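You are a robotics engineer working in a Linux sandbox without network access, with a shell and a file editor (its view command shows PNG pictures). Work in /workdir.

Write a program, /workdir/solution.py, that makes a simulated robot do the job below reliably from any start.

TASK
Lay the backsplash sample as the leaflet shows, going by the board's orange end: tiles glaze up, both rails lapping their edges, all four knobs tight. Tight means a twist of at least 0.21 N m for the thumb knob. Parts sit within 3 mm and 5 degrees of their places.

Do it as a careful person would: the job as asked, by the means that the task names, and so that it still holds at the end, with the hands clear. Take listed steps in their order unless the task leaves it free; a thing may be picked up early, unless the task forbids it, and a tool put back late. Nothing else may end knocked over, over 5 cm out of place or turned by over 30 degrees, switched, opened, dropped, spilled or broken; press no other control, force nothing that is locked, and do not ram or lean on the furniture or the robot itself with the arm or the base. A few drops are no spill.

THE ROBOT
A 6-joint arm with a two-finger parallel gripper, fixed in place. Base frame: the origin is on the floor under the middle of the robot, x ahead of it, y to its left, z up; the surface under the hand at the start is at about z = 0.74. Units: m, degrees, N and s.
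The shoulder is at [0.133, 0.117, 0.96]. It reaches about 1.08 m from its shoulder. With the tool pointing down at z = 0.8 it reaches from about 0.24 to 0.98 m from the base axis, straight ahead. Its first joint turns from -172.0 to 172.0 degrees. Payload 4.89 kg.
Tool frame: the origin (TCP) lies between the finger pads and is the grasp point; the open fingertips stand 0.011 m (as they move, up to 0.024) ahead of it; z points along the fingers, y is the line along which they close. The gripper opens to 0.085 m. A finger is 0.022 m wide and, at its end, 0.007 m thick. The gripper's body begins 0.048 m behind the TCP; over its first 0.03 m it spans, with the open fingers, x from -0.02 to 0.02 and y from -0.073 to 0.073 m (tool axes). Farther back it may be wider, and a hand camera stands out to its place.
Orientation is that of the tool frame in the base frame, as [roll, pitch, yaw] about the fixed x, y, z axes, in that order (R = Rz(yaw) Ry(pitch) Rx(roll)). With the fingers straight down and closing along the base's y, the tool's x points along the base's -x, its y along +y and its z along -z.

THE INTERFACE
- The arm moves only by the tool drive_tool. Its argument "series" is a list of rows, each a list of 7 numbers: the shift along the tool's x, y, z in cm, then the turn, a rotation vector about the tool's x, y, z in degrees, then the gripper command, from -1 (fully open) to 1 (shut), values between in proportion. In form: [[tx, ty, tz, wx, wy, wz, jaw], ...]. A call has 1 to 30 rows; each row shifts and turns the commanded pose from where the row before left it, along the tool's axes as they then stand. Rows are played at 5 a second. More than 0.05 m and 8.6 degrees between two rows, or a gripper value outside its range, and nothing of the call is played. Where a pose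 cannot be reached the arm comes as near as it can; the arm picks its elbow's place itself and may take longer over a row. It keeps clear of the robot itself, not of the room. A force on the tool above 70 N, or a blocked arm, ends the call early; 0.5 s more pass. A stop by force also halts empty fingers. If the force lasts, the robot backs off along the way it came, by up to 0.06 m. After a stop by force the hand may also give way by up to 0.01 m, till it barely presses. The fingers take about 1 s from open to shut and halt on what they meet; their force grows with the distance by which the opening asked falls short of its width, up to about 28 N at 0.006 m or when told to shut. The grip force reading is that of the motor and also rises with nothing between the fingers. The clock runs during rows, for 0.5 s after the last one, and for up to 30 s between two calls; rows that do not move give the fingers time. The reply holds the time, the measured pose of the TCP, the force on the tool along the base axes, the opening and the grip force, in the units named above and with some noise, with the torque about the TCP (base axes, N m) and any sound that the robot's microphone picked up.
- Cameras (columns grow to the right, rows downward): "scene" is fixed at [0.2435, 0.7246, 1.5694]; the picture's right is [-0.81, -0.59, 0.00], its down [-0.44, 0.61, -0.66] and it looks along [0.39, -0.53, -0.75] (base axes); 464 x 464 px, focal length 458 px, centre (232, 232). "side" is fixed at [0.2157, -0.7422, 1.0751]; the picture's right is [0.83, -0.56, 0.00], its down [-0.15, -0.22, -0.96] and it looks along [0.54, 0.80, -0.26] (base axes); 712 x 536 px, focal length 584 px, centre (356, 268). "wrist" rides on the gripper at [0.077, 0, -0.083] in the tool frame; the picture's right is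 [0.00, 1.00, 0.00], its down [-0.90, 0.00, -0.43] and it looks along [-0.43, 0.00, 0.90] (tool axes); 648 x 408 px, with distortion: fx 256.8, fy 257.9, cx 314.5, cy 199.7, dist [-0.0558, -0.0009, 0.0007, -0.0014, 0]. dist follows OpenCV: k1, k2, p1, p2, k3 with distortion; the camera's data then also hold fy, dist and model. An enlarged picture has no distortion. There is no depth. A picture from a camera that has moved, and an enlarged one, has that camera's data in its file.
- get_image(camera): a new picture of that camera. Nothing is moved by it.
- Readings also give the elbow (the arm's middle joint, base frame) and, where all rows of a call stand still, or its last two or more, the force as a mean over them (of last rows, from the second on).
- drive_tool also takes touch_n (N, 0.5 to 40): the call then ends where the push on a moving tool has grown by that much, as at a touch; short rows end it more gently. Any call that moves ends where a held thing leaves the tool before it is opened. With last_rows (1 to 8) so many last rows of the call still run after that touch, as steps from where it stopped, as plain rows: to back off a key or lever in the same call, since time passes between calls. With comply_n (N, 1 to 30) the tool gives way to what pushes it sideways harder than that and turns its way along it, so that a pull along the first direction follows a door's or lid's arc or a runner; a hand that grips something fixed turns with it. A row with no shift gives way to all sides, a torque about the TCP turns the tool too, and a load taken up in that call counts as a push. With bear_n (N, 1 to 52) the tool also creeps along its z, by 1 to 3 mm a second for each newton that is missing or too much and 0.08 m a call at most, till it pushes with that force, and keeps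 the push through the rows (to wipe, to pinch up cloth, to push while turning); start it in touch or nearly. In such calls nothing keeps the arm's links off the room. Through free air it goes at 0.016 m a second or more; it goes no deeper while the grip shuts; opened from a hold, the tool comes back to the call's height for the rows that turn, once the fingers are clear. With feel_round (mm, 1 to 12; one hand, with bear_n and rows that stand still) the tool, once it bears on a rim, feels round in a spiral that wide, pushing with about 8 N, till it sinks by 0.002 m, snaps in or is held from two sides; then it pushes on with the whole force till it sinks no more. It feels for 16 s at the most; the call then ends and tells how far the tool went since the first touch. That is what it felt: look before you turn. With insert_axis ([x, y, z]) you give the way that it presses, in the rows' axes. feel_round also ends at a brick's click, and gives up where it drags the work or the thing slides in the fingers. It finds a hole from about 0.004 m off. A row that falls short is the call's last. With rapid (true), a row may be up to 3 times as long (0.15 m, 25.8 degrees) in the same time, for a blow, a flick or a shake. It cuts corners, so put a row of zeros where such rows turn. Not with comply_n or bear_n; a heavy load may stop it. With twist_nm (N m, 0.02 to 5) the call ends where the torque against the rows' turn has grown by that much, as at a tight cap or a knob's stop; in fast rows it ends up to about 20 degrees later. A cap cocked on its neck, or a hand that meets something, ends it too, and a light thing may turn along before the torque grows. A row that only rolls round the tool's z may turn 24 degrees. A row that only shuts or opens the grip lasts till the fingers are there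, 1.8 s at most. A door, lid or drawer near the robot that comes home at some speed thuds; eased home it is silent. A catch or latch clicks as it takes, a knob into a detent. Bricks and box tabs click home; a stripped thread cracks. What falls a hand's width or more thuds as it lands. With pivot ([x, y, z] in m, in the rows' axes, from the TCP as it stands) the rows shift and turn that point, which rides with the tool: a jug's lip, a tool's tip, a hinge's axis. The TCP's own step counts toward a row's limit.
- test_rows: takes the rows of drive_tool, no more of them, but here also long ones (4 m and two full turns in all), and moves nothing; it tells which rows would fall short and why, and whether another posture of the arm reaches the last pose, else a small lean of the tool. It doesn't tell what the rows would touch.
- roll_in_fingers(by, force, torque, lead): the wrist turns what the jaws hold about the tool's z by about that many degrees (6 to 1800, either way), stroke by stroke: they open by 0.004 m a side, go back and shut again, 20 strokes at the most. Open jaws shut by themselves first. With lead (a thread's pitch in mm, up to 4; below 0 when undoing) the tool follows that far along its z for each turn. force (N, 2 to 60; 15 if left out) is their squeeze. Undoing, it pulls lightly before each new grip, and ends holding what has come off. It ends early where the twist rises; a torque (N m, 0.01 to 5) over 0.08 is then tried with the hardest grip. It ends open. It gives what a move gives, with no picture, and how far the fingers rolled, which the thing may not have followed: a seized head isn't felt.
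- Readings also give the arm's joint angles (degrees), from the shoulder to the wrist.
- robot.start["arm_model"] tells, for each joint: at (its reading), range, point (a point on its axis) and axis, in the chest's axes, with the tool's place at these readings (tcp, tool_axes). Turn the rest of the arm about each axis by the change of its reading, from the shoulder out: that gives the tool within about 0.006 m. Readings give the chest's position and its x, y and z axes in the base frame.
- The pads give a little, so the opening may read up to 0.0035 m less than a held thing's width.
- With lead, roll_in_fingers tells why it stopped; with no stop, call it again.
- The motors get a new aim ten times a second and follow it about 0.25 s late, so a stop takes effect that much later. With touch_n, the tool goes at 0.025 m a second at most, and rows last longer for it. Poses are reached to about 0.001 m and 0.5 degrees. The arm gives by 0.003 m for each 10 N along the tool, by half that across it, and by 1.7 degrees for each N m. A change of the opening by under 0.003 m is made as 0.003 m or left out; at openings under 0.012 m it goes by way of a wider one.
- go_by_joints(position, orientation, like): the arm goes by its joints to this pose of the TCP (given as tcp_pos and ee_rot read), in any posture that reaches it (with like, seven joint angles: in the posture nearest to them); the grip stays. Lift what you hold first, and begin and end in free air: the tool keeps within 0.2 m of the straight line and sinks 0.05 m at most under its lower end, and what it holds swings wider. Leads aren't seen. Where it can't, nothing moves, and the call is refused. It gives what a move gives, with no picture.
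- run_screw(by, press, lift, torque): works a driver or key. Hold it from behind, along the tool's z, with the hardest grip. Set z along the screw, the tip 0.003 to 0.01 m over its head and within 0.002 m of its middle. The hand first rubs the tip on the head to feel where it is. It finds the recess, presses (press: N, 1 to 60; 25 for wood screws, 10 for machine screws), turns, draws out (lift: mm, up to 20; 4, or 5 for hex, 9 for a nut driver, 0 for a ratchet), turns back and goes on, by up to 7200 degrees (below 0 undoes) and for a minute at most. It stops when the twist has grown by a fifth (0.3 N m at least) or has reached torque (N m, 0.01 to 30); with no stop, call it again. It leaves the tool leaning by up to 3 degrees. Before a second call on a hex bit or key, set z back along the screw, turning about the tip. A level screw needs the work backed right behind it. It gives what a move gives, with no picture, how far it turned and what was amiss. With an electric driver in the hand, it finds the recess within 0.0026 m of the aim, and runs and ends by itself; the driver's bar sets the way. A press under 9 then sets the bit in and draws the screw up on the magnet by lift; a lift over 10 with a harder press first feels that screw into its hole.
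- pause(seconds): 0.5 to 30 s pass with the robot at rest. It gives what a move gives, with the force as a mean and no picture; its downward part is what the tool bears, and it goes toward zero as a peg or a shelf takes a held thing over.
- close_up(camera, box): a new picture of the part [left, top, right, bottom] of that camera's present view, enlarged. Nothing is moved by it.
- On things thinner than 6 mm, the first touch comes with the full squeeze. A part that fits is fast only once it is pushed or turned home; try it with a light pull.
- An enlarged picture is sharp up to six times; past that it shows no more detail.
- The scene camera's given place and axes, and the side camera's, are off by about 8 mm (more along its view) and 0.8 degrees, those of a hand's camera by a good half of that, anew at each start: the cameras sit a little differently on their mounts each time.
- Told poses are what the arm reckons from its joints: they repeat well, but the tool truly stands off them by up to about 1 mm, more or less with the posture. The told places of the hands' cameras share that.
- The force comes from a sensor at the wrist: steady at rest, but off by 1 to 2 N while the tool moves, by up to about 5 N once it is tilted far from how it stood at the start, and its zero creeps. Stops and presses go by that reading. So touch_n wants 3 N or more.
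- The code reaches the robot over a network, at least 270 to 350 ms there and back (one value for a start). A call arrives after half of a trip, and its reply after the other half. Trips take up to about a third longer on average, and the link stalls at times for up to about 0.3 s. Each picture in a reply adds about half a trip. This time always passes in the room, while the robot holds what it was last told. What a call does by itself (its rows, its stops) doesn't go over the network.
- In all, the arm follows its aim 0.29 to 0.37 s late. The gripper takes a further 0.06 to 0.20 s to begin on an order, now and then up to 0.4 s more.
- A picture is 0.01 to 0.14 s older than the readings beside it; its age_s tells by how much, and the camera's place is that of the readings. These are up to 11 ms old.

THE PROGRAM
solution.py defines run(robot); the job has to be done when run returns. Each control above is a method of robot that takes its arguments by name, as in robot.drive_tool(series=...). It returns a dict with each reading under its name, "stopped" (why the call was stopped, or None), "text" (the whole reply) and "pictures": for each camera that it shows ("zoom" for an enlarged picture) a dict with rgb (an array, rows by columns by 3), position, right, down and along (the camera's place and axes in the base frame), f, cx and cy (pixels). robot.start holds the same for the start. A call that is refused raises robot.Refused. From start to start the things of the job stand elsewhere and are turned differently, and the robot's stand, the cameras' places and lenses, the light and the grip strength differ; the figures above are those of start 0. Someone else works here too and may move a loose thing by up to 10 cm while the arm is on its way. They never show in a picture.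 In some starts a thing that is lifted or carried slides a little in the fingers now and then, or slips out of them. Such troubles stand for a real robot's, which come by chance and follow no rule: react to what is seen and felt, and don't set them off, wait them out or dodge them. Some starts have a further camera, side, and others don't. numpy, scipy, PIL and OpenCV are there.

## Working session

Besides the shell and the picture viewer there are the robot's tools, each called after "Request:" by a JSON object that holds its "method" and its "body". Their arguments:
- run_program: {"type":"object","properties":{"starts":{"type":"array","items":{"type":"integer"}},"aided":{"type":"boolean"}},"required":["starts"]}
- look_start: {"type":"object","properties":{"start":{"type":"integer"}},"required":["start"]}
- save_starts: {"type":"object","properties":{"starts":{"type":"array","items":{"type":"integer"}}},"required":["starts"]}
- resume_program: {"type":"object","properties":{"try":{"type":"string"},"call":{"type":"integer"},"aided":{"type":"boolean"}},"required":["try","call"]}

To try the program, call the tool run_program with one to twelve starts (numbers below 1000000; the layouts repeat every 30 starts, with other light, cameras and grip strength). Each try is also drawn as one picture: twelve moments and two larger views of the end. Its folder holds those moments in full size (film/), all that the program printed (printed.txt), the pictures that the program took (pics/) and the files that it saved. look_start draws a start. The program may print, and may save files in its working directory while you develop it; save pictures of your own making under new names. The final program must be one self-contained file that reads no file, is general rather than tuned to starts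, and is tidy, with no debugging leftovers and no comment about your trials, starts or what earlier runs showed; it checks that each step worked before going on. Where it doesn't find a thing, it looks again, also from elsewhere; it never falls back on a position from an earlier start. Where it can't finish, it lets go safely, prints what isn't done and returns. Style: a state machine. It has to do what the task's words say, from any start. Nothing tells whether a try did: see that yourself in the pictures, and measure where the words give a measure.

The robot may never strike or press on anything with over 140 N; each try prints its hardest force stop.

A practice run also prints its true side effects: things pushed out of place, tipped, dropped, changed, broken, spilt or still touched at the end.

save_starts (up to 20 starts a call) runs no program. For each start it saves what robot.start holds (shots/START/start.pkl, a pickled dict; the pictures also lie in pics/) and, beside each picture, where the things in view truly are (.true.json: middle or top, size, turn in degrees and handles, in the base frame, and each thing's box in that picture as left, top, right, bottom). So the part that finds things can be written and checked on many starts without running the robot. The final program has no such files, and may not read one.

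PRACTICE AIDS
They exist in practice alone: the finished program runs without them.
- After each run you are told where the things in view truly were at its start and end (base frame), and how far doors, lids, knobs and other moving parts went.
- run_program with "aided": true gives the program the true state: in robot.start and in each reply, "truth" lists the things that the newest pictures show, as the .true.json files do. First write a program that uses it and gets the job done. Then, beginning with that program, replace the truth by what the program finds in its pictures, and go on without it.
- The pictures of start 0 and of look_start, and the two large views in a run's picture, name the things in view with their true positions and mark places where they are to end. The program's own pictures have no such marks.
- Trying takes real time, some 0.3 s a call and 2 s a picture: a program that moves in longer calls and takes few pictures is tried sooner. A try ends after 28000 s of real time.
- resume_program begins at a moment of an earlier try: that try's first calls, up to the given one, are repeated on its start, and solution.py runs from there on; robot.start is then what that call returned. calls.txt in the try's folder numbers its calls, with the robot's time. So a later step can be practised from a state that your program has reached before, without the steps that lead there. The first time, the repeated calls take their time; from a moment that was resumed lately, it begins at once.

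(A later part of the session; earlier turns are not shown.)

```bash
cd /workdir && wc -l src/*.py && cat src/a_head.py src/b_vision.py
```

```text
   283 src/a_head.py
   391 src/b_vision.py
   171 src/c_map.py
   170 src/d_arm.py
   307 src/e_table.py
   206 src/f_hand.py
   450 src/g_job.py
  1978 total
"""Lays the backsplash sample: tiles into their pockets, rails over the studs, knobs tight.

The work is a state machine (class Job). Everything is found with the wrist camera: a survey from
above maps the table, and edge fits in close pictures give the poses that are gripped and laid.
Lengths are in metres and angles in degrees, in the base frame unless a name says otherwise.
"""
import itertools
from collections import Counter, namedtuple
from functools import partial

import cv2
import numpy as np
from scipy.ndimage import gaussian_filter1d
from scipy.spatial.transform import Rotation

# ---------------------------------------------------------------------------------------------
# The kit. The board's frame lies on its floor, in the middle of the ribs; x points away from the
# orange end. A part's frame lies in the middle of its top; x runs along it, a rail's lip is at +y.
# ---------------------------------------------------------------------------------------------

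TABLE_Z = 0.740
BOARD_X, BOARD_Y, BOARD_THICK, BOARD_ROUND = (-0.2028, 0.1828), 0.112, 0.020, 0.001
ORANGE_X = -0.190
RIB_WIDTH, RIB_HEIGHT = 0.003, 0.004
RIBS = [((-0.1755, y), (0.1755, y)) for y in (-0.0825, 0.0825)] + [
    ((side * x0, y0), (side * x1, y1)) for side in (-1, 1) for x0, y0, x1, y1 in (
        (0.0105, -0.0825, 0.0105, 0.0825), (0.1755, -0.0825, 0.1755, 0.0825),
        (0.0655, -0.0275, 0.0655, 0.0825), (0.1205, -0.0825, 0.1205, 0.0275),
        (0.0655, 0.0275, 0.1755, 0.0275), (0.0105, -0.0275, 0.1205, -0.0275))]
STUDS = [(x, y) for y in (-0.0975, 0.0975) for x in (-0.130, 0.130)]
STUD_RADIUS, STUD_HEIGHT = 0.004, 0.028

SIZE = {"liner": (0.160, 0.016, 0.013), "blue": (0.050, 0.050, 0.013),
        "green": (0.105, 0.050, 0.013), "white": (0.105, 0.050, 0.013),
        "rail": (0.340, 0.034, 0.017), "knob": (0.0295, 0.0295, 0.017)}
TILES = ("liner", "blue", "green", "white")
SAME_AFTER = {"knob": 15, "blue": 90, "liner": 180, "green": 180, "white": 180, "rail": 360}  # turns
GLAZE_DEPTH, GLAZE_ROUND, CLAY_SHOWS_FROM = 0.008, 0.0025, 0.007
RAIL_HOLES, RAIL_HOLE_RADIUS = ((-0.130, -0.0055), (0.130, -0.0055)), 0.005
RAIL_LIP_WIDTH, RAIL_LIP_THICK = 0.011, 0.004
KNOB_BORE_RADIUS, KNOB_COLLAR_RADIUS, KNOB_GRIP_HEIGHT = 0.0042, 0.0095, 0.012

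# The leaflet's steps, in its order: what goes where on the board, and how it is turned.
Slot = namedtuple("Slot", "kind x y angle")
SLOTS = [Slot("liner", 0.0, 0.0, 90), Slot("blue", -0.093, 0.0, 0), Slot("blue", 0.093, 0.0, 0),
         Slot("green", -0.1205, 0.055, 0), Slot("green", -0.0655, -0.055, 0),
         Slot("green", 0.038, 0.0275, 90), Slot("green", 0.148, -0.0275, 90),
         Slot("white", -0.038, 0.0275, 90), Slot("white", -0.148, -0.0275, 90),
         Slot("white", 0.1205, 0.055, 0), Slot("white", 0.0655, -0.055, 0),
         Slot("rail", 0.0, 0.092, 180), Slot("rail", 0.0, -0.092, 0),
         *[Slot("knob", x, y, 0) for x, y in STUDS]]

LEAFLET_HALF_WIDTH, LEAFLET_DEPTH, LEAFLET_HEIGHT, LEAFLET_SLOPE = 0.21, 0.18, 0.27, 62


class Trouble(Exception):
    """A step went otherwise than planned; the job looks at the table afresh."""


# ---------------------------------------------------------------------------------------------
# Geometry
# ---------------------------------------------------------------------------------------------

UP = np.array([0.0, 0.0, 1.0])
UPRIGHT = np.eye(3)
FAN = np.stack([np.cos(np.radians(np.arange(0, 360, 0.5))),
                np.sin(np.radians(np.arange(0, 360, 0.5)))], axis=1)


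def rotation(vector):
    return Rotation.from_rotvec(vector, degrees=True).as_matrix()


def rotation_vector(matrix):
    return Rotation.from_matrix(matrix).as_rotvec(degrees=True)


def about_z(angle):
    return rotation([0.0, 0.0, angle])


def heading(angle):
    return about_z(angle)[:, 0]


def angle_of(vector):
    return float(np.degrees(np.arctan2(vector[1], vector[0])))


def wrap(angle, period=360):
    return (angle + period / 2) % period - period / 2


def unit(vectors):
    return vectors / np.maximum(np.linalg.norm(vectors, axis=-1, keepdims=True), 1e-12)


def lattice(*axes):
    return np.array(list(itertools.product(*axes)), float)


def ring(radius, z, count=24):
    return np.column_stack([radius * FAN[::len(FAN) // count], np.full(count, z)])


def gap(moving, fixed, shifts=((0.0, 0.0),), swept=False):
    """Distance in plan between two convex point sets, for each shift (or sweep) of the first."""
    room = (FAN @ fixed[:, :2].T).min(axis=1) - (FAN @ moving[:, :2].T).max(axis=1)
    advance = np.asarray(shifts)[:, :2] @ FAN.T
    return (room - (np.maximum(advance, 0) if swept else advance)).max(axis=1)


def below(points, z):
    """What is lower than z of a convex point set."""
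    low, high = points[points[:, 2] < z][:, None], points[points[:, 2] >= z][None]
    cuts = low + (high - low) * ((z - low[..., 2:]) / (high - low)[..., 2:])
    return np.vstack([low[:, 0], cuts.reshape(-1, 3)])


class Frame:
    """A rigid pose: origin p and axes R."""

    def __init__(self, p, R):
        self.p, self.R = np.array(p, float), np.array(R, float)

    def __matmul__(self, other):
        return Frame(self.outer(other.p), self.R @ other.R)

    def inverse(self):
        return Frame(-self.R.T @ self.p, self.R.T)

    def outer(self, points):
        return np.asarray(points) @ self.R.T + self.p

    def inner(self, points):
        return (np.asarray(points) - self.p) @ self.R

    def nudged(self, shift, turn=(0.0, 0.0, 0.0)):
        """The frame shifted along and turned about its own axes."""
        return self @ Frame(shift, rotation(turn))

    @property
    def angle(self):
        return angle_of(self.R[:, 0])

    @property
    def slant(self):
        return float(np.degrees(np.arccos(min(1.0, abs(self.R[2, 2])))))


STILL = Frame(np.zeros(3), np.eye(3))


def level(x, y, z, angle=0.0):
    return Frame([x, y, z], about_z(angle))


def body_of(kind):
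    """Corner points of a part, in its own frame."""
    length, width, height = SIZE[kind]
    if kind == "knob":
        return np.vstack([ring(width / 2, 0.0), ring(width / 2, -KNOB_GRIP_HEIGHT), ring(KNOB_COLLAR_RADIUS, -height)])
    section = [(-width / 2, 0.0), (-width / 2, -height), (width / 2, 0.0)]
    if kind == "rail":
        section += [(width / 2, -RAIL_LIP_THICK), (width / 2 - RAIL_LIP_WIDTH, -height)]
    else:
        section += [(width / 2, -height)]
    return np.array([(end * length / 2, y, z) for end in (-1, 1) for y, z in section])


def attitude_of(up):
    """Axes, in a part's frame, of the face that looks most nearly this way: z out of it, x along it."""
    axis = np.argmax(abs(up))
    normal, along = np.sign(up[axis]) * np.eye(3)[axis], np.eye(3)[2 if axis == 0 else 0]
    return np.column_stack([along, np.cross(normal, along), normal])


def attitudes_of(kind):
    """The ways that a part may lie after a fall, upright first."""
    sides = {"knob": (90,), "rail": (90,), "liner": (90, 270)}.get(kind, ())
    return [attitude_of(up) for up in (UP, -UP, *map(heading, sides))]


def upper_face(kind, attitude):
    """Frame and size of the block that the fingers can grip of a part lying in this attitude."""
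    length, width, height = SIZE[kind]
    lip = RAIL_LIP_WIDTH if kind == "rail" and attitude[2, 2] < 1 else 0.0
    block = lattice((-length / 2, length / 2), (-width / 2, width / 2 - lip),
                    (0.0, -KNOB_GRIP_HEIGHT if kind == "knob" else -height)) @ attitude
    return Frame(attitude @ [*block.mean(axis=0)[:2], block[:, 2].max()], attitude), np.ptp(block, axis=0)


class Part:
    def __init__(self, kind, frame):
        self.kind, self.frame = kind, frame
        self.measured = False  # whether the frame is known well enough to grip the part

    @property
    def body(self):
        return self.frame.outer(body_of(self.kind))

    @property
    def attitude(self):
        return attitude_of(self.frame.R[2])

    @property
    def upright(self):
        return self.attitude[2, 2] > 0

    @property
    def tipped(self):
        """Whether it is a rail that has rolled onto its lip."""
        return self.kind == "rail" and self.frame.R[2, 1] < -0.5

    @property
    def top(self):
        return self.frame @ upper_face(self.kind, self.attitude)[0]


def resting(kind, attitude, x, y, floor, angle):
    """A part that lies in an attitude on a level floor, with the middle of its upper face at x, y."""
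    frame = level(x, y, 0.0, angle) @ upper_face(kind, attitude)[0].inverse()
    return Part(kind, Frame(frame.p + (floor - frame.outer(body_of(kind))[:, 2].min()) * UP, frame.R))


def seat_of(slot):
    """The pose of a laid part in the board's frame."""
    under = SIZE["rail"][2] if slot.kind == "knob" else 0.0
    return level(slot.x, slot.y, under + SIZE[slot.kind][2], slot.angle)


BOARD_BODY = lattice(BOARD_X, (-BOARD_Y, BOARD_Y), (0.0, -BOARD_THICK))
STUD_BODIES = [np.vstack([ring(STUD_RADIUS, z, 8) for z in (0.0, STUD_HEIGHT)]) + [x, y, 0.0]
               for x, y in STUDS]
LEAFLET_BODY = np.vstack([
    lattice((0.0, LEAFLET_DEPTH), (-LEAFLET_HALF_WIDTH, LEAFLET_HALF_WIDTH), (0.0,)),
    lattice((LEAFLET_HEIGHT / np.tan(np.radians(LEAFLET_SLOPE)), LEAFLET_DEPTH),
            (-LEAFLET_HALF_WIDTH, LEAFLET_HALF_WIDTH), (LEAFLET_HEIGHT,))])


def leaflet_distance(leaflet, points):
    """How far the nearest point is from the leaflet's stand (frame: middle of its foot, x back)."""
    x, y, z = leaflet.inner(points).T
    slope = np.radians(LEAFLET_SLOPE)
    return float(np.max([z * np.cos(slope) - x * np.sin(slope), x - LEAFLET_DEPTH,
                         abs(y) - LEAFLET_HALF_WIDTH, z - LEAFLET_HEIGHT], axis=0).min())


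# ---------------------------------------------------------------------------------------------
# The hand's shape, in the tool's frame
# ---------------------------------------------------------------------------------------------

WIDE_OPEN = 0.085
FINGER_HALF_WIDTH, PAD_THICK, FINGER_THICK = 0.011, 0.007, 0.014


def tip_ahead(opening):
    """How far the fingertips stand ahead of the TCP."""
    return float(np.interp(opening, [0.0, 0.0172, 0.0304, 0.0512, 0.0685, 0.0853],
                           [0.0239, 0.0242, 0.0233, 0.0206, 0.0166, 0.0107]))


def finger_bodies(opening):
    inner, tip, across = opening / 2, tip_ahead(opening), (-FINGER_HALF_WIDTH, FINGER_HALF_WIDTH)
    finger = np.vstack([lattice(across, (inner, inner + PAD_THICK), (tip,)),
                        lattice(across, (inner, inner + FINGER_THICK), (tip - 0.003, tip - 0.04))])
    return [finger, finger * [1, -1, 1]]


def gripper_bodies(opening):
    inner, tip = opening / 2, tip_ahead(opening)
    link = np.vstack([lattice((-0.02, 0.02), (inner, inner + 0.033), (tip - 0.040,)),
                      lattice((-0.02, 0.02), (0.009, 0.073), (-0.072,))])
    palm = lattice((-0.02, 0.02), (-0.04, 0.04), (-0.047, -0.072))
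    return [*finger_bodies(opening), link, link * [1, -1, 1], palm]


CAMERA_AND_WRIST = np.vstack([lattice((0.055, 0.11), (-0.025, 0.025), (-0.06, -0.125)),
                              lattice((-0.065,), (-0.025, 0.025), (-0.095, -0.15)),
                              *[ring(0.048, z, 12) for z in (-0.08, -0.13, -0.18)],
                              *[ring(0.065, z, 12) for z in (-0.21, -0.26, -0.31)]])


# ---------------------------------------------------------------------------------------------
# Pictures and edge fits
# ---------------------------------------------------------------------------------------------

Edges = namedtuple("Edges", "points along outward step weight")
Found = namedtuple("Found", "points across offsets weight strength slack")
Fit = namedtuple("Fit", "frame support")
Piece = namedtuple("Piece", "normals offsets rounding warm points along faces weight")

# The colour step to be expected across an edge, going outward, as weights on light, warmth and green.
ANY_STEP, DARKER, BRIGHTER = (0.0, 0.0, 0.0), (-2.0, 0.0, 0.0), (2.0, 0.0, 0.0)
REDDER, WARMER = (0.0, 0.8, -0.7), (0.0, 1.0, 0.0)
BLOOM = 0.0002  # by this much a shiny edge seems to stand out
EDGE_NOISE = 0.00015
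KNOB_WEIGHT, LAID_WEIGHT = 0.5, 0.15
LYING = (0.006, 0.006, 1e-5, 1e-3, 1e-3, 8.0)  # how far a fit may stray: on the level, or in all ways
ANYHOW = (0.006, 0.006, 0.006, 8.0, 8.0, 8.0)
CONVINCING, PLAUSIBLE = 0.7, 0.55
SEEMS_HIGHER = {"blue": 0.0015, "green": 0.0011, "white": 0.0005, "knob": 0.0006}  # in a fit with free height
COLOUR_AXES = np.array([[0.2, 0.2, 0.2], [1.0, 0.0, -1.0], [-0.6, 1.2, -0.6]], np.float32)


def light_and_hue(rgb):
    """Light, warmth and green of colours; the latter two hardly change with shade."""
    hue = 130 * np.log(rgb + 20) @ COLOUR_AXES[1:].T
    return np.concatenate([rgb @ COLOUR_AXES[:1].T, hue], axis=-1)


class View:
    """A wrist picture, with the tool's pose and the camera's mount correction."""

    def __init__(self, picture, tool, opening, mount):
        self.rgb = picture["rgb"].astype(np.float32)
        axes = np.stack([picture["right"], picture["down"], picture["along"]], axis=1)
        self.told = Frame(picture["position"], Rotation.from_matrix(axes).as_matrix())
        self.focal, self.centre = picture["f"], np.array([picture["cx"], picture["cy"]]) - 0.5
        self.tool, self.opening = tool, opening
        self.remount(mount)

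    def remount(self, mount):
        self.eye = self.told @ mount

    def project(self, points):
        local = self.eye.inner(points)
        pixels = local[..., :2] / np.maximum(local[..., 2:], 1e-3) * self.focal + self.centre
        return np.clip(pixels, -2e4, 2e4).astype(np.float32)

    def sample(self, points, image=None):
        image = self.rgb if image is None else image
        return cv2.remap(image, self.project(points), None, cv2.INTER_LINEAR)

    def clear_mask(self, bodies=(), hand_margin=0.0015):
        """1 where neither the gripper nor one of the bodies is in the way."""
        mask = np.ones(self.rgb.shape[:2], np.float32)
        hand = [self.tool.outer(body) for body in gripper_bodies(self.opening)]
        for group, margin in ((hand, int(hand_margin / 0.1 * self.focal)), (bodies, 1)):
            for body in group:
                hull = cv2.convexHull(np.round(self.project(body)).astype(np.int32))
                cv2.fillConvexPoly(mask, hull, 0)
                cv2.polylines(mask, [hull], True, 0, 2 * margin + 1)
        return mask


def straight_edge(start, end, outward, step, weight=1.0, pitch=0.003):
    start, end = np.asarray(start, float), np.asarray(end, float)
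    count = max(2, int(np.linalg.norm(end - start) / pitch))
    return Edges(np.linspace(start, end, count), *[np.tile(value, (count, 1)) for value in
                                                   (unit(end - start), outward, step)],
                 np.full(count, weight / count))
< truncated lines 362-427 >
...or start, span, other in ((upper[i], ahead[i], UP), (lower[i], ahead[i], -UP),
                                   (upper[i], lower[i] - upper[i], sides[i - 1])):
            length = np.linalg.norm(span)
            count = int(np.clip(length / 0.004, 1, 24))
            rows += [(start + (k + 0.5) / count * span, span / length, (side, other), length ** 0.7 / count)
                     for k in range(count)]
    return Piece(np.vstack([sides, UP, -UP]), np.append(np.sum(sides * upper, axis=1), [top, -bottom]),
                 rounding, warm, *map(np.array, zip(*rows)))


def pieces_of(kind):
    """A part as convex pieces; clay and brass are warm in colour."""
    length, width, height = SIZE[kind]
    if kind == "knob":
        return [prism(ring(width / 2, 0.0, 16), 0.0, -KNOB_GRIP_HEIGHT),
                prism(ring(KNOB_COLLAR_RADIUS, 0.0, 16), -KNOB_GRIP_HEIGHT, -height, warm=True)]
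    outline = np.array([(-1, -1), (1, -1), (1, 1), (-1, 1)]) * [length / 2, width / 2]
    if kind == "rail":
        crease = width / 2 - RAIL_LIP_WIDTH
        return [prism(np.minimum(outline, [length, crease]), 0.0, -height),
                prism(np.maximum(outline, [-length, crease]), 0.0, -RAIL_LIP_THICK)]
    return [prism(outline, 0.0, -GLAZE_DEPTH, GLAZE_ROUND / 2), prism(outline, -GLAZE_DEPTH, -height, warm=True)]


PIECES = {kind: pieces_of(kind) for kind in SIZE}
HOLES = {"rail": (RAIL_HOLES, RAIL_HOLE_RADIUS), "knob": (((0.0, 0.0),), KNOB_BORE_RADIUS)}


def encloses(kind, points):
    """Whether any of the points, in a part's frame, lies within its stuff."""
    holes, radius = HOLES.get(kind, ((), 0.0))
    for hole in holes:
        points = points[np.linalg.norm(points[:, :2] - hole, axis=1) > radius]
    return any((points @ piece.normals.T < piece.offsets).all(axis=1).any() for piece in PIECES[kind])


def in_sight(points, eye, piece):
    """For each point, whether its line to the eye passes the piece by."""
    room, speed = piece.offsets - points @ piece.normals.T, unit(eye - points) @ piece.normals.T
    meets = room / np.where(speed == 0, 1e-9, speed)
    enters = np.where(speed < 0, meets, 0.0).max(axis=1).clip(0)
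    return np.where(speed >= 0, meets, np.inf).min(axis=1) < enters + 0.0005


def solid_edges(kind, eye):
    """The edges of a part that show from an eye on any side of it, in the part's frame."""
    edges = []
    for piece, other in itertools.permutations(PIECES[kind]):
        rays, corner = unit(eye - piece.points), piece.faces.sum(axis=1)
        facing = (np.einsum("nc,nfc->nf", rays, piece.faces) > 0).sum(axis=1)
        outward = unit(np.cross(piece.along, rays))
        outward *= np.sign(np.sum(outward * corner, axis=1, keepdims=True))
        crease = (facing == 2) & (np.linalg.norm(corner, axis=1) < 1.5) & (piece.rounding == 0)
        edges.append(chosen(Edges(piece.points + piece.rounding * (outward - corner), piece.along, outward,
                                  np.zeros_like(outward), piece.weight * np.where(crease, 0.3, 1.0)),
                            ((facing == 1) | crease) & in_sight(piece.points, eye, other)))
    holes, radius = HOLES.get(kind, ((), 0.0))
    z = 0.0 if eye[2] > 0 else -SIZE[kind][2]
    return joined(edges + [round_edge([x, y, z], radius, ANY_STEP, 0.1, 12) for x, y in holes
                           if abs(unit(eye - [x, y, z])[2]) > 0.4])


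def board_edges(eye):
    """The ribs' edges and the board's outline as they show from the eye, in the board's frame."""
    edges = block_edges(BOARD_X, (-BOARD_Y, BOARD_Y), eye, BOARD_ROUND, BOARD_THICK,
                        WARMER, WARMER, 0.2, 0.01)
    edges = [chosen(edge, (edge.points[:, 0] > ORANGE_X) | (abs(edge.points[:, 1]) > 0.06)) for edge in edges]
    for start, end in RIBS:
        start, end = np.array([*start, RIB_HEIGHT]), np.array([*end, RIB_HEIGHT])
        along = unit(end - start)
        for outward in (np.cross(along, UP), np.cross(UP, along)):
            hidden_side = (eye - start) @ outward < RIB_WIDTH / 2
            shift = outward * RIB_WIDTH / 2
            edges.append(straight_edge(start + 0.005 * along + shift, end - 0.005 * along + shift,
                                       outward, DARKER, 1.0 if hidden_side else 0.3, 0.004))
    return joined(edges)


def seated_edges(slot, eye):
    """The edges of a laid part, in the board's frame. The more play it has there, the less they count."""
    seat = seat_of(slot)
    edges = part_edges(slot.kind, seat.inner(eye))
    return Edges(seat.outer(edges.points), edges.along @ seat.R.T, edges.outward @ seat.R.T, edges.step,
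                 edges.weight * (KNOB_WEIGHT if slot.kind == "knob" else LAID_WEIGHT))


def measure_edges(view, mask, frame, edges, reach):
    """Seeks each visible edge point across its edge, up to reach from where the frame puts it."""
    points, along = frame.outer(edges.points), edges.along @ frame.R.T
    across = unit(np.cross(along, points - view.eye.p))
    across *= np.sign(np.sum(across * (edges.outward @ frame.R.T), axis=1, keepdims=True))
    nearby = points[:, None] + np.array([-0.001, 0.0, 0.001])[:, None] * across[:, None]
    seen = view.sample(nearby, mask).min(axis=1) > 0.99
    if not seen.any():
        return Found(points[seen], across[seen], *np.zeros((4, 0)))
    points, along, across, edges = points[seen], along[seen], across[seen], chosen(edges, seen)

    distance = view.eye.inner(points)[:, 2]
    pitch = float(np.median(distance)) / view.focal / 2
    half = int(reach / pitch) + 2
    offsets = np.arange(-half - 5, half + 6) * pitch
    probes = points[:, None] + offsets[:, None] * across[:, None]
    profile = np.mean([view.sample(probes + k * pitch * along[:, None]) for k in (-2, 0, 2)], axis=0)
    slope = gaussian_filter1d(light_and_hue(profile), 1.8, axis=1, order=1)[:, 5:-5]
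    response = np.where(edges.step.any(axis=1)[:, None], np.einsum("nsc,nc->ns", slope, edges.step),
                        np.linalg.norm(slope, axis=2))
    response *= view.sample(probes[:, 5:-5], mask) > 0.99
    before, middle, after = response[:, :-2], response[:, 1:-1], response[:, 2:]
    offsets = offsets[6:-6]
    peaks = middle * ((middle >= before) & (middle > after))
    rows, best = np.arange(len(points)), np.argmax(peaks * np.exp(-0.5 * (offsets / reach) ** 2), axis=1)
    before, middle, after = before[rows, best], middle[rows, best], after[rows, best]
    found = offsets[best] + pitch * np.clip(
        0.5 * (after - before) / np.maximum(2 * middle - before - after, 1e-6), -1, 1)
    return Found(points, across, found, edges.weight, np.clip((peaks[rows, best] - 0.7) / 1.5, 0, 1),
                 np.clip(distance / 0.13, 1.0, 1.7))


def motion_rows(frame, found):
    """How a shift and a turn of the frame move the edge points across their edges."""
    across = found.across @ frame.R
    return np.hstack([across, np.radians(np.cross(frame.inner(found.points), across))])


def robust_step(rows, found, spread, drift, scale):
    """Least-squares step that sheds outliers; spread and drift are the prior's width and offset."""
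    step = np.zeros(rows.shape[1])
    for tolerance in scale * np.array([1.0, 0.7, 0.5, 0.4, 0.4]):
        misfit = (found.offsets - rows @ step) / (tolerance * found.slack)
        trust = found.weight * found.strength / (1 + misfit ** 2) ** 2 / (EDGE_NOISE * found.slack) ** 2
        step = np.linalg.solve(rows.T @ (trust[:, None] * rows) + np.diag(1 / spread ** 2),
                               rows.T @ (trust * found.offsets) - drift / spread ** 2)
    in_place = (found.strength > 0.1) & (abs(found.offsets - rows @ step) < 0.0006 * found.slack)
    return step, float(np.average(in_place, weights=found.weight))


def fit_edges(views, models, guess, spread, reach):
    """Fits a pose to edges in the views. Each model gives its edges for an eye, and comes with its covers.

    spread says how far the pose may stray from the guess, along and about each of its axes.
    The fit's support is the share of the visible edges that were found in their place.
    """
    sights = [(view, view.clear_mask(covers), model) for view in views for model, covers in models]
    frame, spread = guess, np.array(spread, float)
    for span in (reach, reach, (reach + 0.0012) / 2, (reach + 0.0036) / 4, 0.0012, 0.0012):
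        found = joined([measure_edges(view, mask, frame, model(frame.inner(view.eye.p)), span)
                        for view, mask, model in sights])
        if len(found.points) < 10:
            return Fit(guess, 0.0)
        moved = guess.inverse() @ frame
        step, support = robust_step(motion_rows(frame, found), found, spread,
                                    np.concatenate([moved.p, rotation_vector(moved.R)]), span)
        frame = frame.nudged(step[:3], step[3:])
    return Fit(frame, support)


def fit_part(views, kind, guess, spread, reach, covers=()):
    """Fits a part's pose; the spread is along and about the axes of its upper face."""
    part = Part(kind, guess)
    edges_of = part_edges if part.upright else solid_edges
    spread = (np.reshape(spread, (2, 3)) @ abs(part.attitude).T).ravel()
    return fit_edges(views, [(partial(edges_of, kind), covers)], guess, spread, reach)


def best_fit(views, part, covers):
    """The best of the fits that start from several turns of a roughly known part that lies flat."""
    turns = {"knob": (0,), "rail": (0, 180), "blue": (0, 15, -15)}.get(part.kind, (0, 5, -5))
    fits = [fit_part(views, part.kind, part.frame.nudged(np.zeros(3), turn * UP), LYING, reach, covers)
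            for turn in turns for reach in (0.005, 0.011)]
    return max([fit_part(views, part.kind, fit.frame, LYING, 0.003, covers) for fit in fits],
               key=lambda fit: fit.support)


def right_way_up(views, kind, frame):
    """The share of a part's visible surface that is warm or not, as it should be in this pose."""
    agrees = []
    for view, (piece, other) in itertools.product(views, itertools.permutations(PIECES[kind])):
        eye, faces = frame.inner(view.eye.p), piece.faces.reshape(-1, 3)
        points = (piece.points[:, None] - 0.002 * piece.faces[:, ::-1]).reshape(-1, 3)
        if kind == "knob":  # its rim is black from either side
            flat = faces[:, 2] != 0
            points[flat, :2] = (KNOB_BORE_RADIUS + KNOB_COLLAR_RADIUS) / 2 * unit(points[flat, :2])
        shown = np.sum(unit(eye - points) * faces, axis=1) > 0.5
        points = frame.outer(points[shown & in_sight(points, eye, other)])[None]
        if points.size:
            red, green, blue = view.sample(points)[view.sample(points, view.clear_mask()) > 0.99].T
            agrees += list((red - blue > 0.12 * (red + green + blue)) == piece.warm)
    return float(np.mean(agrees)) if agrees else 0.0


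def search_pose(views, part, table):
    """The best fit near a roughly known place, with the part on any face, at any height and slant."""
    kind, place, found = part.kind, part.top, [Fit(part.frame, 0.0)]
    nudges = [STILL] + [STILL.nudged(np.zeros(3), side * min(20, 2 / size) * axis) for side in (1, -1)
                        for size, axis in zip(SIZE[kind], np.eye(3)[1::-1]) if size > 0.04]
    if kind == "knob":  # it may lean on its collar, and it rolls
        nudges += [STILL.nudged(np.zeros(3), [-40.0, 0.0, 0.0]), *[STILL.nudged(shift) for shift in ring(0.014, 0.0, 4)]]

    def fitted(frames, reaches):
        fits = [fit_edges(views, [(partial(solid_edges, kind), ())], frame, ANYHOW, reach)
                for frame in frames for reach in reaches]
        return sorted((fit for fit in fits if table.admits(Part(kind, fit.frame))), key=lambda fit: -fit.support)

    ways = [(attitude, turn) for attitude in attitudes_of(kind) for turn in range(0, 360, {
        "rail": 180, "knob": 360 if attitude[2, 2] else 45}.get(kind, 360))]
    for attitude, turn in ways:
        guesses = [resting(kind, attitude, *place.p[:2], table.z + rise, place.angle + turn)
                   for rise in np.arange(0, 0.05, 0.011)]
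        rough = fitted([guess.top @ nudge @ guess.top.inverse() @ guess.frame
                        for guess in guesses for nudge in nudges], (0.009,))[:5]
        rough.append(fit_part(views, kind, guesses[0].frame, LYING, 0.009))
        found += [Fit(frame, support * right_way_up(views, kind, frame))
                  for frame, support in fitted([fit.frame for fit in rough], (0.003, 0.006))]
    best = max(found, key=lambda fit: fit.support + 0.1 * Part(kind, fit.frame).upright)
    return Fit(refined(views, Part(kind, best.frame), table.z), best.support)


def refined(views, part, table_z):
    """A closer fit of a part's pose; one that is all but at rest on the table is set on it."""
    kind = part.kind
    if kind == "knob":
        part = Part(kind, part.frame.nudged(np.zeros(3), angle_of(part.frame.R[2]) * UP))
    free = fit_part(views, kind, part.frame, ANYHOW, 0.002)
    part = Part(kind, free.frame)
    part.frame.p[2] -= SEEMS_HIGHER.get(kind, 0.0) * part.upright
    at_rest = resting(kind, part.attitude, *part.top.p[:2], table_z, part.top.angle)
    fit = fit_part(views, kind, at_rest.frame, LYING, 0.003)
    plainly_tilted = part.top.slant > 20 and fit.support < free.support - 0.15
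    return fit.frame if part.top.p[2] - at_rest.top.p[2] < 0.0035 and not plainly_tilted else part.frame


def has_colour(views, kind, frame):
    """Whether a tile's top has the colour of its kind; highlights may whiten much of it."""
    if kind not in ("blue", "green", "white") or not Part(kind, frame).upright:
        return True
    face = frame.outer(lattice(*[np.linspace(-0.45, 0.45, 12) * size for size in SIZE[kind][:2]], (0.0,)))[None]
    red, green, blue = np.vstack([view.sample(face)[view.sample(face, view.clear_mask()) > 0.99] for view in views]).T
    shares = {"blue": np.mean(blue > 1.25 * red), "green": np.mean((green > 1.12 * red) & (green > 1.08 * blue))}
    return shares[kind] > 0.1 if kind in shares else max(shares.values()) < 0.1


def fit_mount(views, board, mount):
    """Fits the board's pose and the camera's mount together, to views from several sides."""
    spread = np.array([0.01, 0.01, 1e-6, 1e-4, 1e-4, 2.0, 0.01, 0.01, 0.01, 1.0, 1.0, 1.0])
    for span in (0.016, 0.012, 0.008, 0.004, 0.002, 0.0012, 0.0012):
        finds, rows = [], []
        for view in views:
            view.remount(mount)
            mask = view.clear_mask([board.outer(stud) for stud in STUD_BODIES])
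            finds.append(measure_edges(view, mask, board, board_edges(board.inner(view.eye.p)), span))
            rows.append(np.hstack([motion_rows(board, finds[-1]), -motion_rows(view.eye, finds[-1])]))
        drift = np.concatenate([np.zeros(6), mount.p, rotation_vector(mount.R)])
        step, support = robust_step(np.vstack(rows), joined(finds), spread, drift, span)
        board, mount = board.nudged(step[:3], step[3:6]), mount.nudged(step[6:9], step[9:])
    return Fit(board, support), mount
```

```bash
cd /workdir && cat src/c_map.py
```

```text
# ---------------------------------------------------------------------------------------------
# The map of the table
# ---------------------------------------------------------------------------------------------

TABLE_COLOUR = np.array([150.0, 116.0, 84.0], np.float32)
MAP_CORNER, MAP_SHAPE, MAP_PITCH = np.array([0.30, -0.80]), (500, 880), 0.002


def ramp(values, low, high):
    return np.clip((values - low) / (high - low), 0, 1).astype(np.float32)


def largest_patch(mask):
    count, labels, stats, _ = cv2.connectedComponentsWithStats(mask.astype(np.uint8))
    return labels == 1 + np.argmax(stats[1:, cv2.CC_STAT_AREA]) if count > 1 else mask > 0


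def cells_under(points):
    """Marks the map's cells under a convex point set."""
    corners = np.rint((points[:, :2] - MAP_CORNER) / MAP_PITCH)[:, ::-1].astype(np.int32)
    return cv2.fillConvexPoly(np.zeros(MAP_SHAPE, np.uint8), cv2.convexHull(np.ascontiguousarray(corners)), 1)


class Mosaic:
    """The views seen from straight above on the plane at height z, sorted into colours.

    Each cell takes the median of the views, which rids it of the glaze's highlights. A view doesn't
    count where it shows one of the covers, and hardly counts where it shows one of the decoys.
    """

    def __init__(self, views, z, covers=(), decoys=()):
        cells = np.moveaxis(np.indices(MAP_SHAPE), 0, -1) * MAP_PITCH + MAP_CORNER
        points = np.dstack([cells, np.full(MAP_SHAPE, z)])
        colours, weights = [], []
        for view in views:
            colour = view.sample(points)
            steepness = unit(view.eye.p - points)[..., 2]
            seen = (view.sample(points, view.clear_mask(covers, 0.006)) > 0.99) & (steepness > 0.5)
            red, green, blue = np.moveaxis(colour, -1, 0)
            wood = seen & (red - blue > 0.25 * red) & (abs(green - (red + blue) / 2) < 0.2 * (red - blue))
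            if wood.sum() > 2000:
                colours.append(colour * TABLE_COLOUR / np.median(colour[wood], axis=0))
                trust = np.where(view.sample(points, view.clear_mask(decoys)) > 0.99, 1.0, 0.001)
                weights.append((seen * trust * steepness ** 4).astype(np.float32))
        if not colours:
            raise Trouble("the table doesn't show in the pictures")
        colours, weights = np.array(colours), np.array(weights)
        order = np.argsort(colours.sum(axis=-1), axis=0)
        piled = np.cumsum(np.take_along_axis(weights, order, axis=0), axis=0)
        median = np.take_along_axis(order, (piled < piled[-1] / 2).sum(axis=0)[None], axis=0)
        self.colour = np.take_along_axis(colours, median[..., None], axis=0)[0]
        self.colour[piled[-1] == 0] = 0
        self.like = {name: layer * (piled[-1] > 0) for name, layer in self.sorted_colours().items()}

    def sorted_colours(self):
        red, green, blue = np.moveaxis(self.colour, -1, 0)
        total = red + green + blue + 1
        light, warm, leafy = total / TABLE_COLOUR.sum(), (red - blue) / total, (green - red) / total
        grey = ramp(warm, 0.14, 0.09) * ramp(warm, -0.2, -0.12) * ramp(leafy, 0.08, 0.04)
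        return {"table": ramp(abs(warm - 0.19), 0.06, 0.04) * ramp(abs(light - 1), 0.35, 0.25),
                "orange": ramp(warm, 0.27, 0.33) * ramp(light, 0.9, 1.0),
                "clay": ramp(abs(warm - 0.2), 0.08, 0.06) * ramp(light, 1.15, 1.3),
                "brass": ramp(warm, 0.08, 0.14) * ramp(warm + 2 * leafy, 0.01, 0.04),
                "green": ramp(leafy, 0.02, 0.06) * ramp((green - blue) / total, 0.0, 0.04),
                "blue": ramp(warm, -0.08, -0.16), "white": ramp(light, 1.35, 1.6) * grey,
                "rail": ramp(light, 0.85, 1.05) * grey, "grey": grey,
                "dark": ramp(light, 1.0, 0.8) * grey, "sheen": ramp(light, 1.5, 1.1) * grey}

    @staticmethod
    def places(mask, stride=1):
        return np.argwhere(mask[::stride, ::stride]) * stride * MAP_PITCH + MAP_CORNER

    @staticmethod
    def look_up(layer, centres, angle, points):
        """The layer's values under the points, for each centre that they are laid out about."""
        places = centres[:, None] + np.asarray(points)[:, :2] @ about_z(angle)[:2, :2].T
        cells = np.rint((places - MAP_CORNER) / MAP_PITCH).astype(int)
        return layer[np.clip(cells[..., 0], 0, MAP_SHAPE[0] - 1), np.clip(cells[..., 1], 0, MAP_SHAPE[1] - 1)]

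    def best_match(self, layer, centres, angles, inside, outside):
        """Score, centre and angle at which the layer is most present inside and absent outside."""
        best = (0.0, None, None)
        for angle in angles if len(centres) else ():
            scores = (self.look_up(layer, centres, angle, inside).mean(axis=1)
                      - self.look_up(layer, centres, angle, outside).mean(axis=1))
            if scores.max() > best[0]:
                best = (scores.max(), centres[np.argmax(scores)], angle)
        return best

    def table_outline(self, board):
        """Convex outline of the bare wood that reaches up to the board."""
        wood = cv2.morphologyEx(np.uint8(self.like["table"] > 0.5), cv2.MORPH_OPEN, np.ones((15, 15)))
        labels = cv2.connectedComponents(wood)[1]
        around = cv2.dilate(cells_under(board.outer(BOARD_BODY)), np.ones((101, 101))) & wood
        if not around.any():
            raise Trouble("no table shows around the board")
        return cv2.convexHull(np.float32(self.places(np.isin(labels, labels[around > 0]))))[:, 0]

    def find_board(self):
        """Place and angle of the board, from its orange end and its outline; None if not seen."""
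        orange = self.places(largest_patch(self.like["orange"] > 0.5))
        if len(orange) < 150:
            return None
        centres = orange.mean(axis=0) + lattice(*[np.arange(-0.012, 0.0121, 0.002)] * 2)
        outline = joined(block_edges(BOARD_X, (-BOARD_Y, BOARD_Y), UP, 0.0, 0.0, ANY_STEP, ANY_STEP, 1, 0.01))
        points, outward = outline.points[::2] - [ORANGE_X, 0, 0], outline.outward[::2]
        inside, outside = [np.vstack([points + side * width * outward for width in (0.003, 0.009)])
                           for side in (-1, 1)]
        solid = np.maximum(self.like["grey"], self.like["orange"])
        score, centre, angle = self.best_match(solid, centres, np.arange(0, 360, 1.0), inside, outside)
        return (centre - ORANGE_X * heading(angle)[:2], angle) if score > 0.55 else None

    def find_leaflet(self):
        """Middle and facing of the leaflet's foot; None if not seen."""
        white = self.like["white"] > 0.5
        paper = white & largest_patch(cv2.dilate(np.uint8(white), np.ones((41, 1))))
        if paper.sum() * MAP_PITCH ** 2 < 0.02:
            return None
        rim = self.places(cv2.morphologyEx(np.uint8(paper), cv2.MORPH_GRADIENT, np.ones((3, 3))) > 0, 2)
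        along = np.linspace(-1, 1, 41) * (LEAFLET_HALF_WIDTH - 0.008)
        beside = (-LEAFLET_HALF_WIDTH - 0.012, LEAFLET_HALF_WIDTH + 0.012)
        outside = np.vstack([lattice((-0.005,), along), lattice(np.linspace(0.004, 0.02, 5), beside)])
        score, centre, angle = self.best_match(np.float32(paper), rim, np.arange(-45, 46, 1.0),
                                               lattice((0.005, 0.012), along), outside)
        return (centre, angle) if score > 0.6 else None

    def looks_of(self, kind, attitude, on_board):
        """The layer that a part shows in: its own colour, and its underside's if it is upset."""
        layer = self.like[{"knob": "dark", "liner": "dark" if on_board else "sheen"}.get(kind, kind)]
        if attitude[2, 2] > 0 or kind == "rail":
            return layer
        return np.minimum(1, layer + self.like["brass" if kind == "knob" else "clay"])

    def find_parts(self, kind, attitude, layer, allowed):
        """Score, x, y and angle of what has a part's outline in the layer, its middle on allowed cells."""
        length, width, _ = np.ptp(body_of(kind) @ attitude, axis=0)
        core = int(0.6 * width / MAP_PITCH)
        centres = self.places((cv2.blur(layer, (core, core)) > 0.55) & allowed, 1 if width < 0.03 else 2)
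        if kind == "knob" and attitude[2, 2]:
            inside, angles = np.vstack([ring(0.007, 0.0, 8), ring(0.012, 0.0, 16)]), [0.0]
            sides = [round_edge(np.zeros(3), width / 2 + 0.002, ANY_STEP, count=24)]
        else:
            inside = lattice(np.linspace(-1, 1, 12) * (length / 2 - 0.004),
                             np.linspace(-1, 1, 4) * (width / 2 - 0.004))
            angles = np.arange(0, 90 if length == width else 180, 0.25 / length)
            sides = [chosen(side, np.linspace(0, len(side.points) - 1, 6).astype(int)) for side in block_edges(
                (-length / 2, length / 2), (-width / 2, width / 2), UP, 0, 0, ANY_STEP, ANY_STEP, 1, 0.004)]
        outline, matches = joined(sides), []
        for angle in angles:
            fill = self.look_up(layer, centres, angle, inside).mean(axis=1)
            near = centres[fill > 0.7]
            within, beyond = [self.look_up(self.colour, near, angle, outline.points + reach * outline.outward)
                              for reach in (-0.004, 0.005)]
            contrast = np.linalg.norm((within - beyond) @ COLOUR_AXES.T, axis=-1)
            scores = fill[fill > 0.7] * np.mean(contrast / (contrast + 15), axis=1)
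            matches += [(score, *centre, angle) for score, centre in zip(scores, near) if score > 0.48]
        found, matches = [], np.array(sorted(matches, reverse=True)).reshape(-1, 4)
        while len(matches):
            score, x, y, angle = matches[0]
            found.append((score, x, y, self.lip_side(x, y, angle) if kind == "rail" else angle))
            local = abs(level(x, y, 0.0, angle).inner(matches[:, 1:] * [1, 1, 0]))
            matches = matches[(local[:, 0] > length / 2 + 0.4 * width) | (local[:, 1] > 0.85 * width)]
        return found

    def lip_side(self, x, y, angle):
        """A rail's angle, turned so that its holes are where the picture is darkest."""
        spots = [np.add(hole, (slide, 0)) for hole in RAIL_HOLES for slide in np.arange(-0.008, 0.009, 0.002)]
        return min((angle, angle + 180),
                   key=lambda turned: self.look_up(self.colour, np.array([[x, y]]), turned, spots).mean())
```

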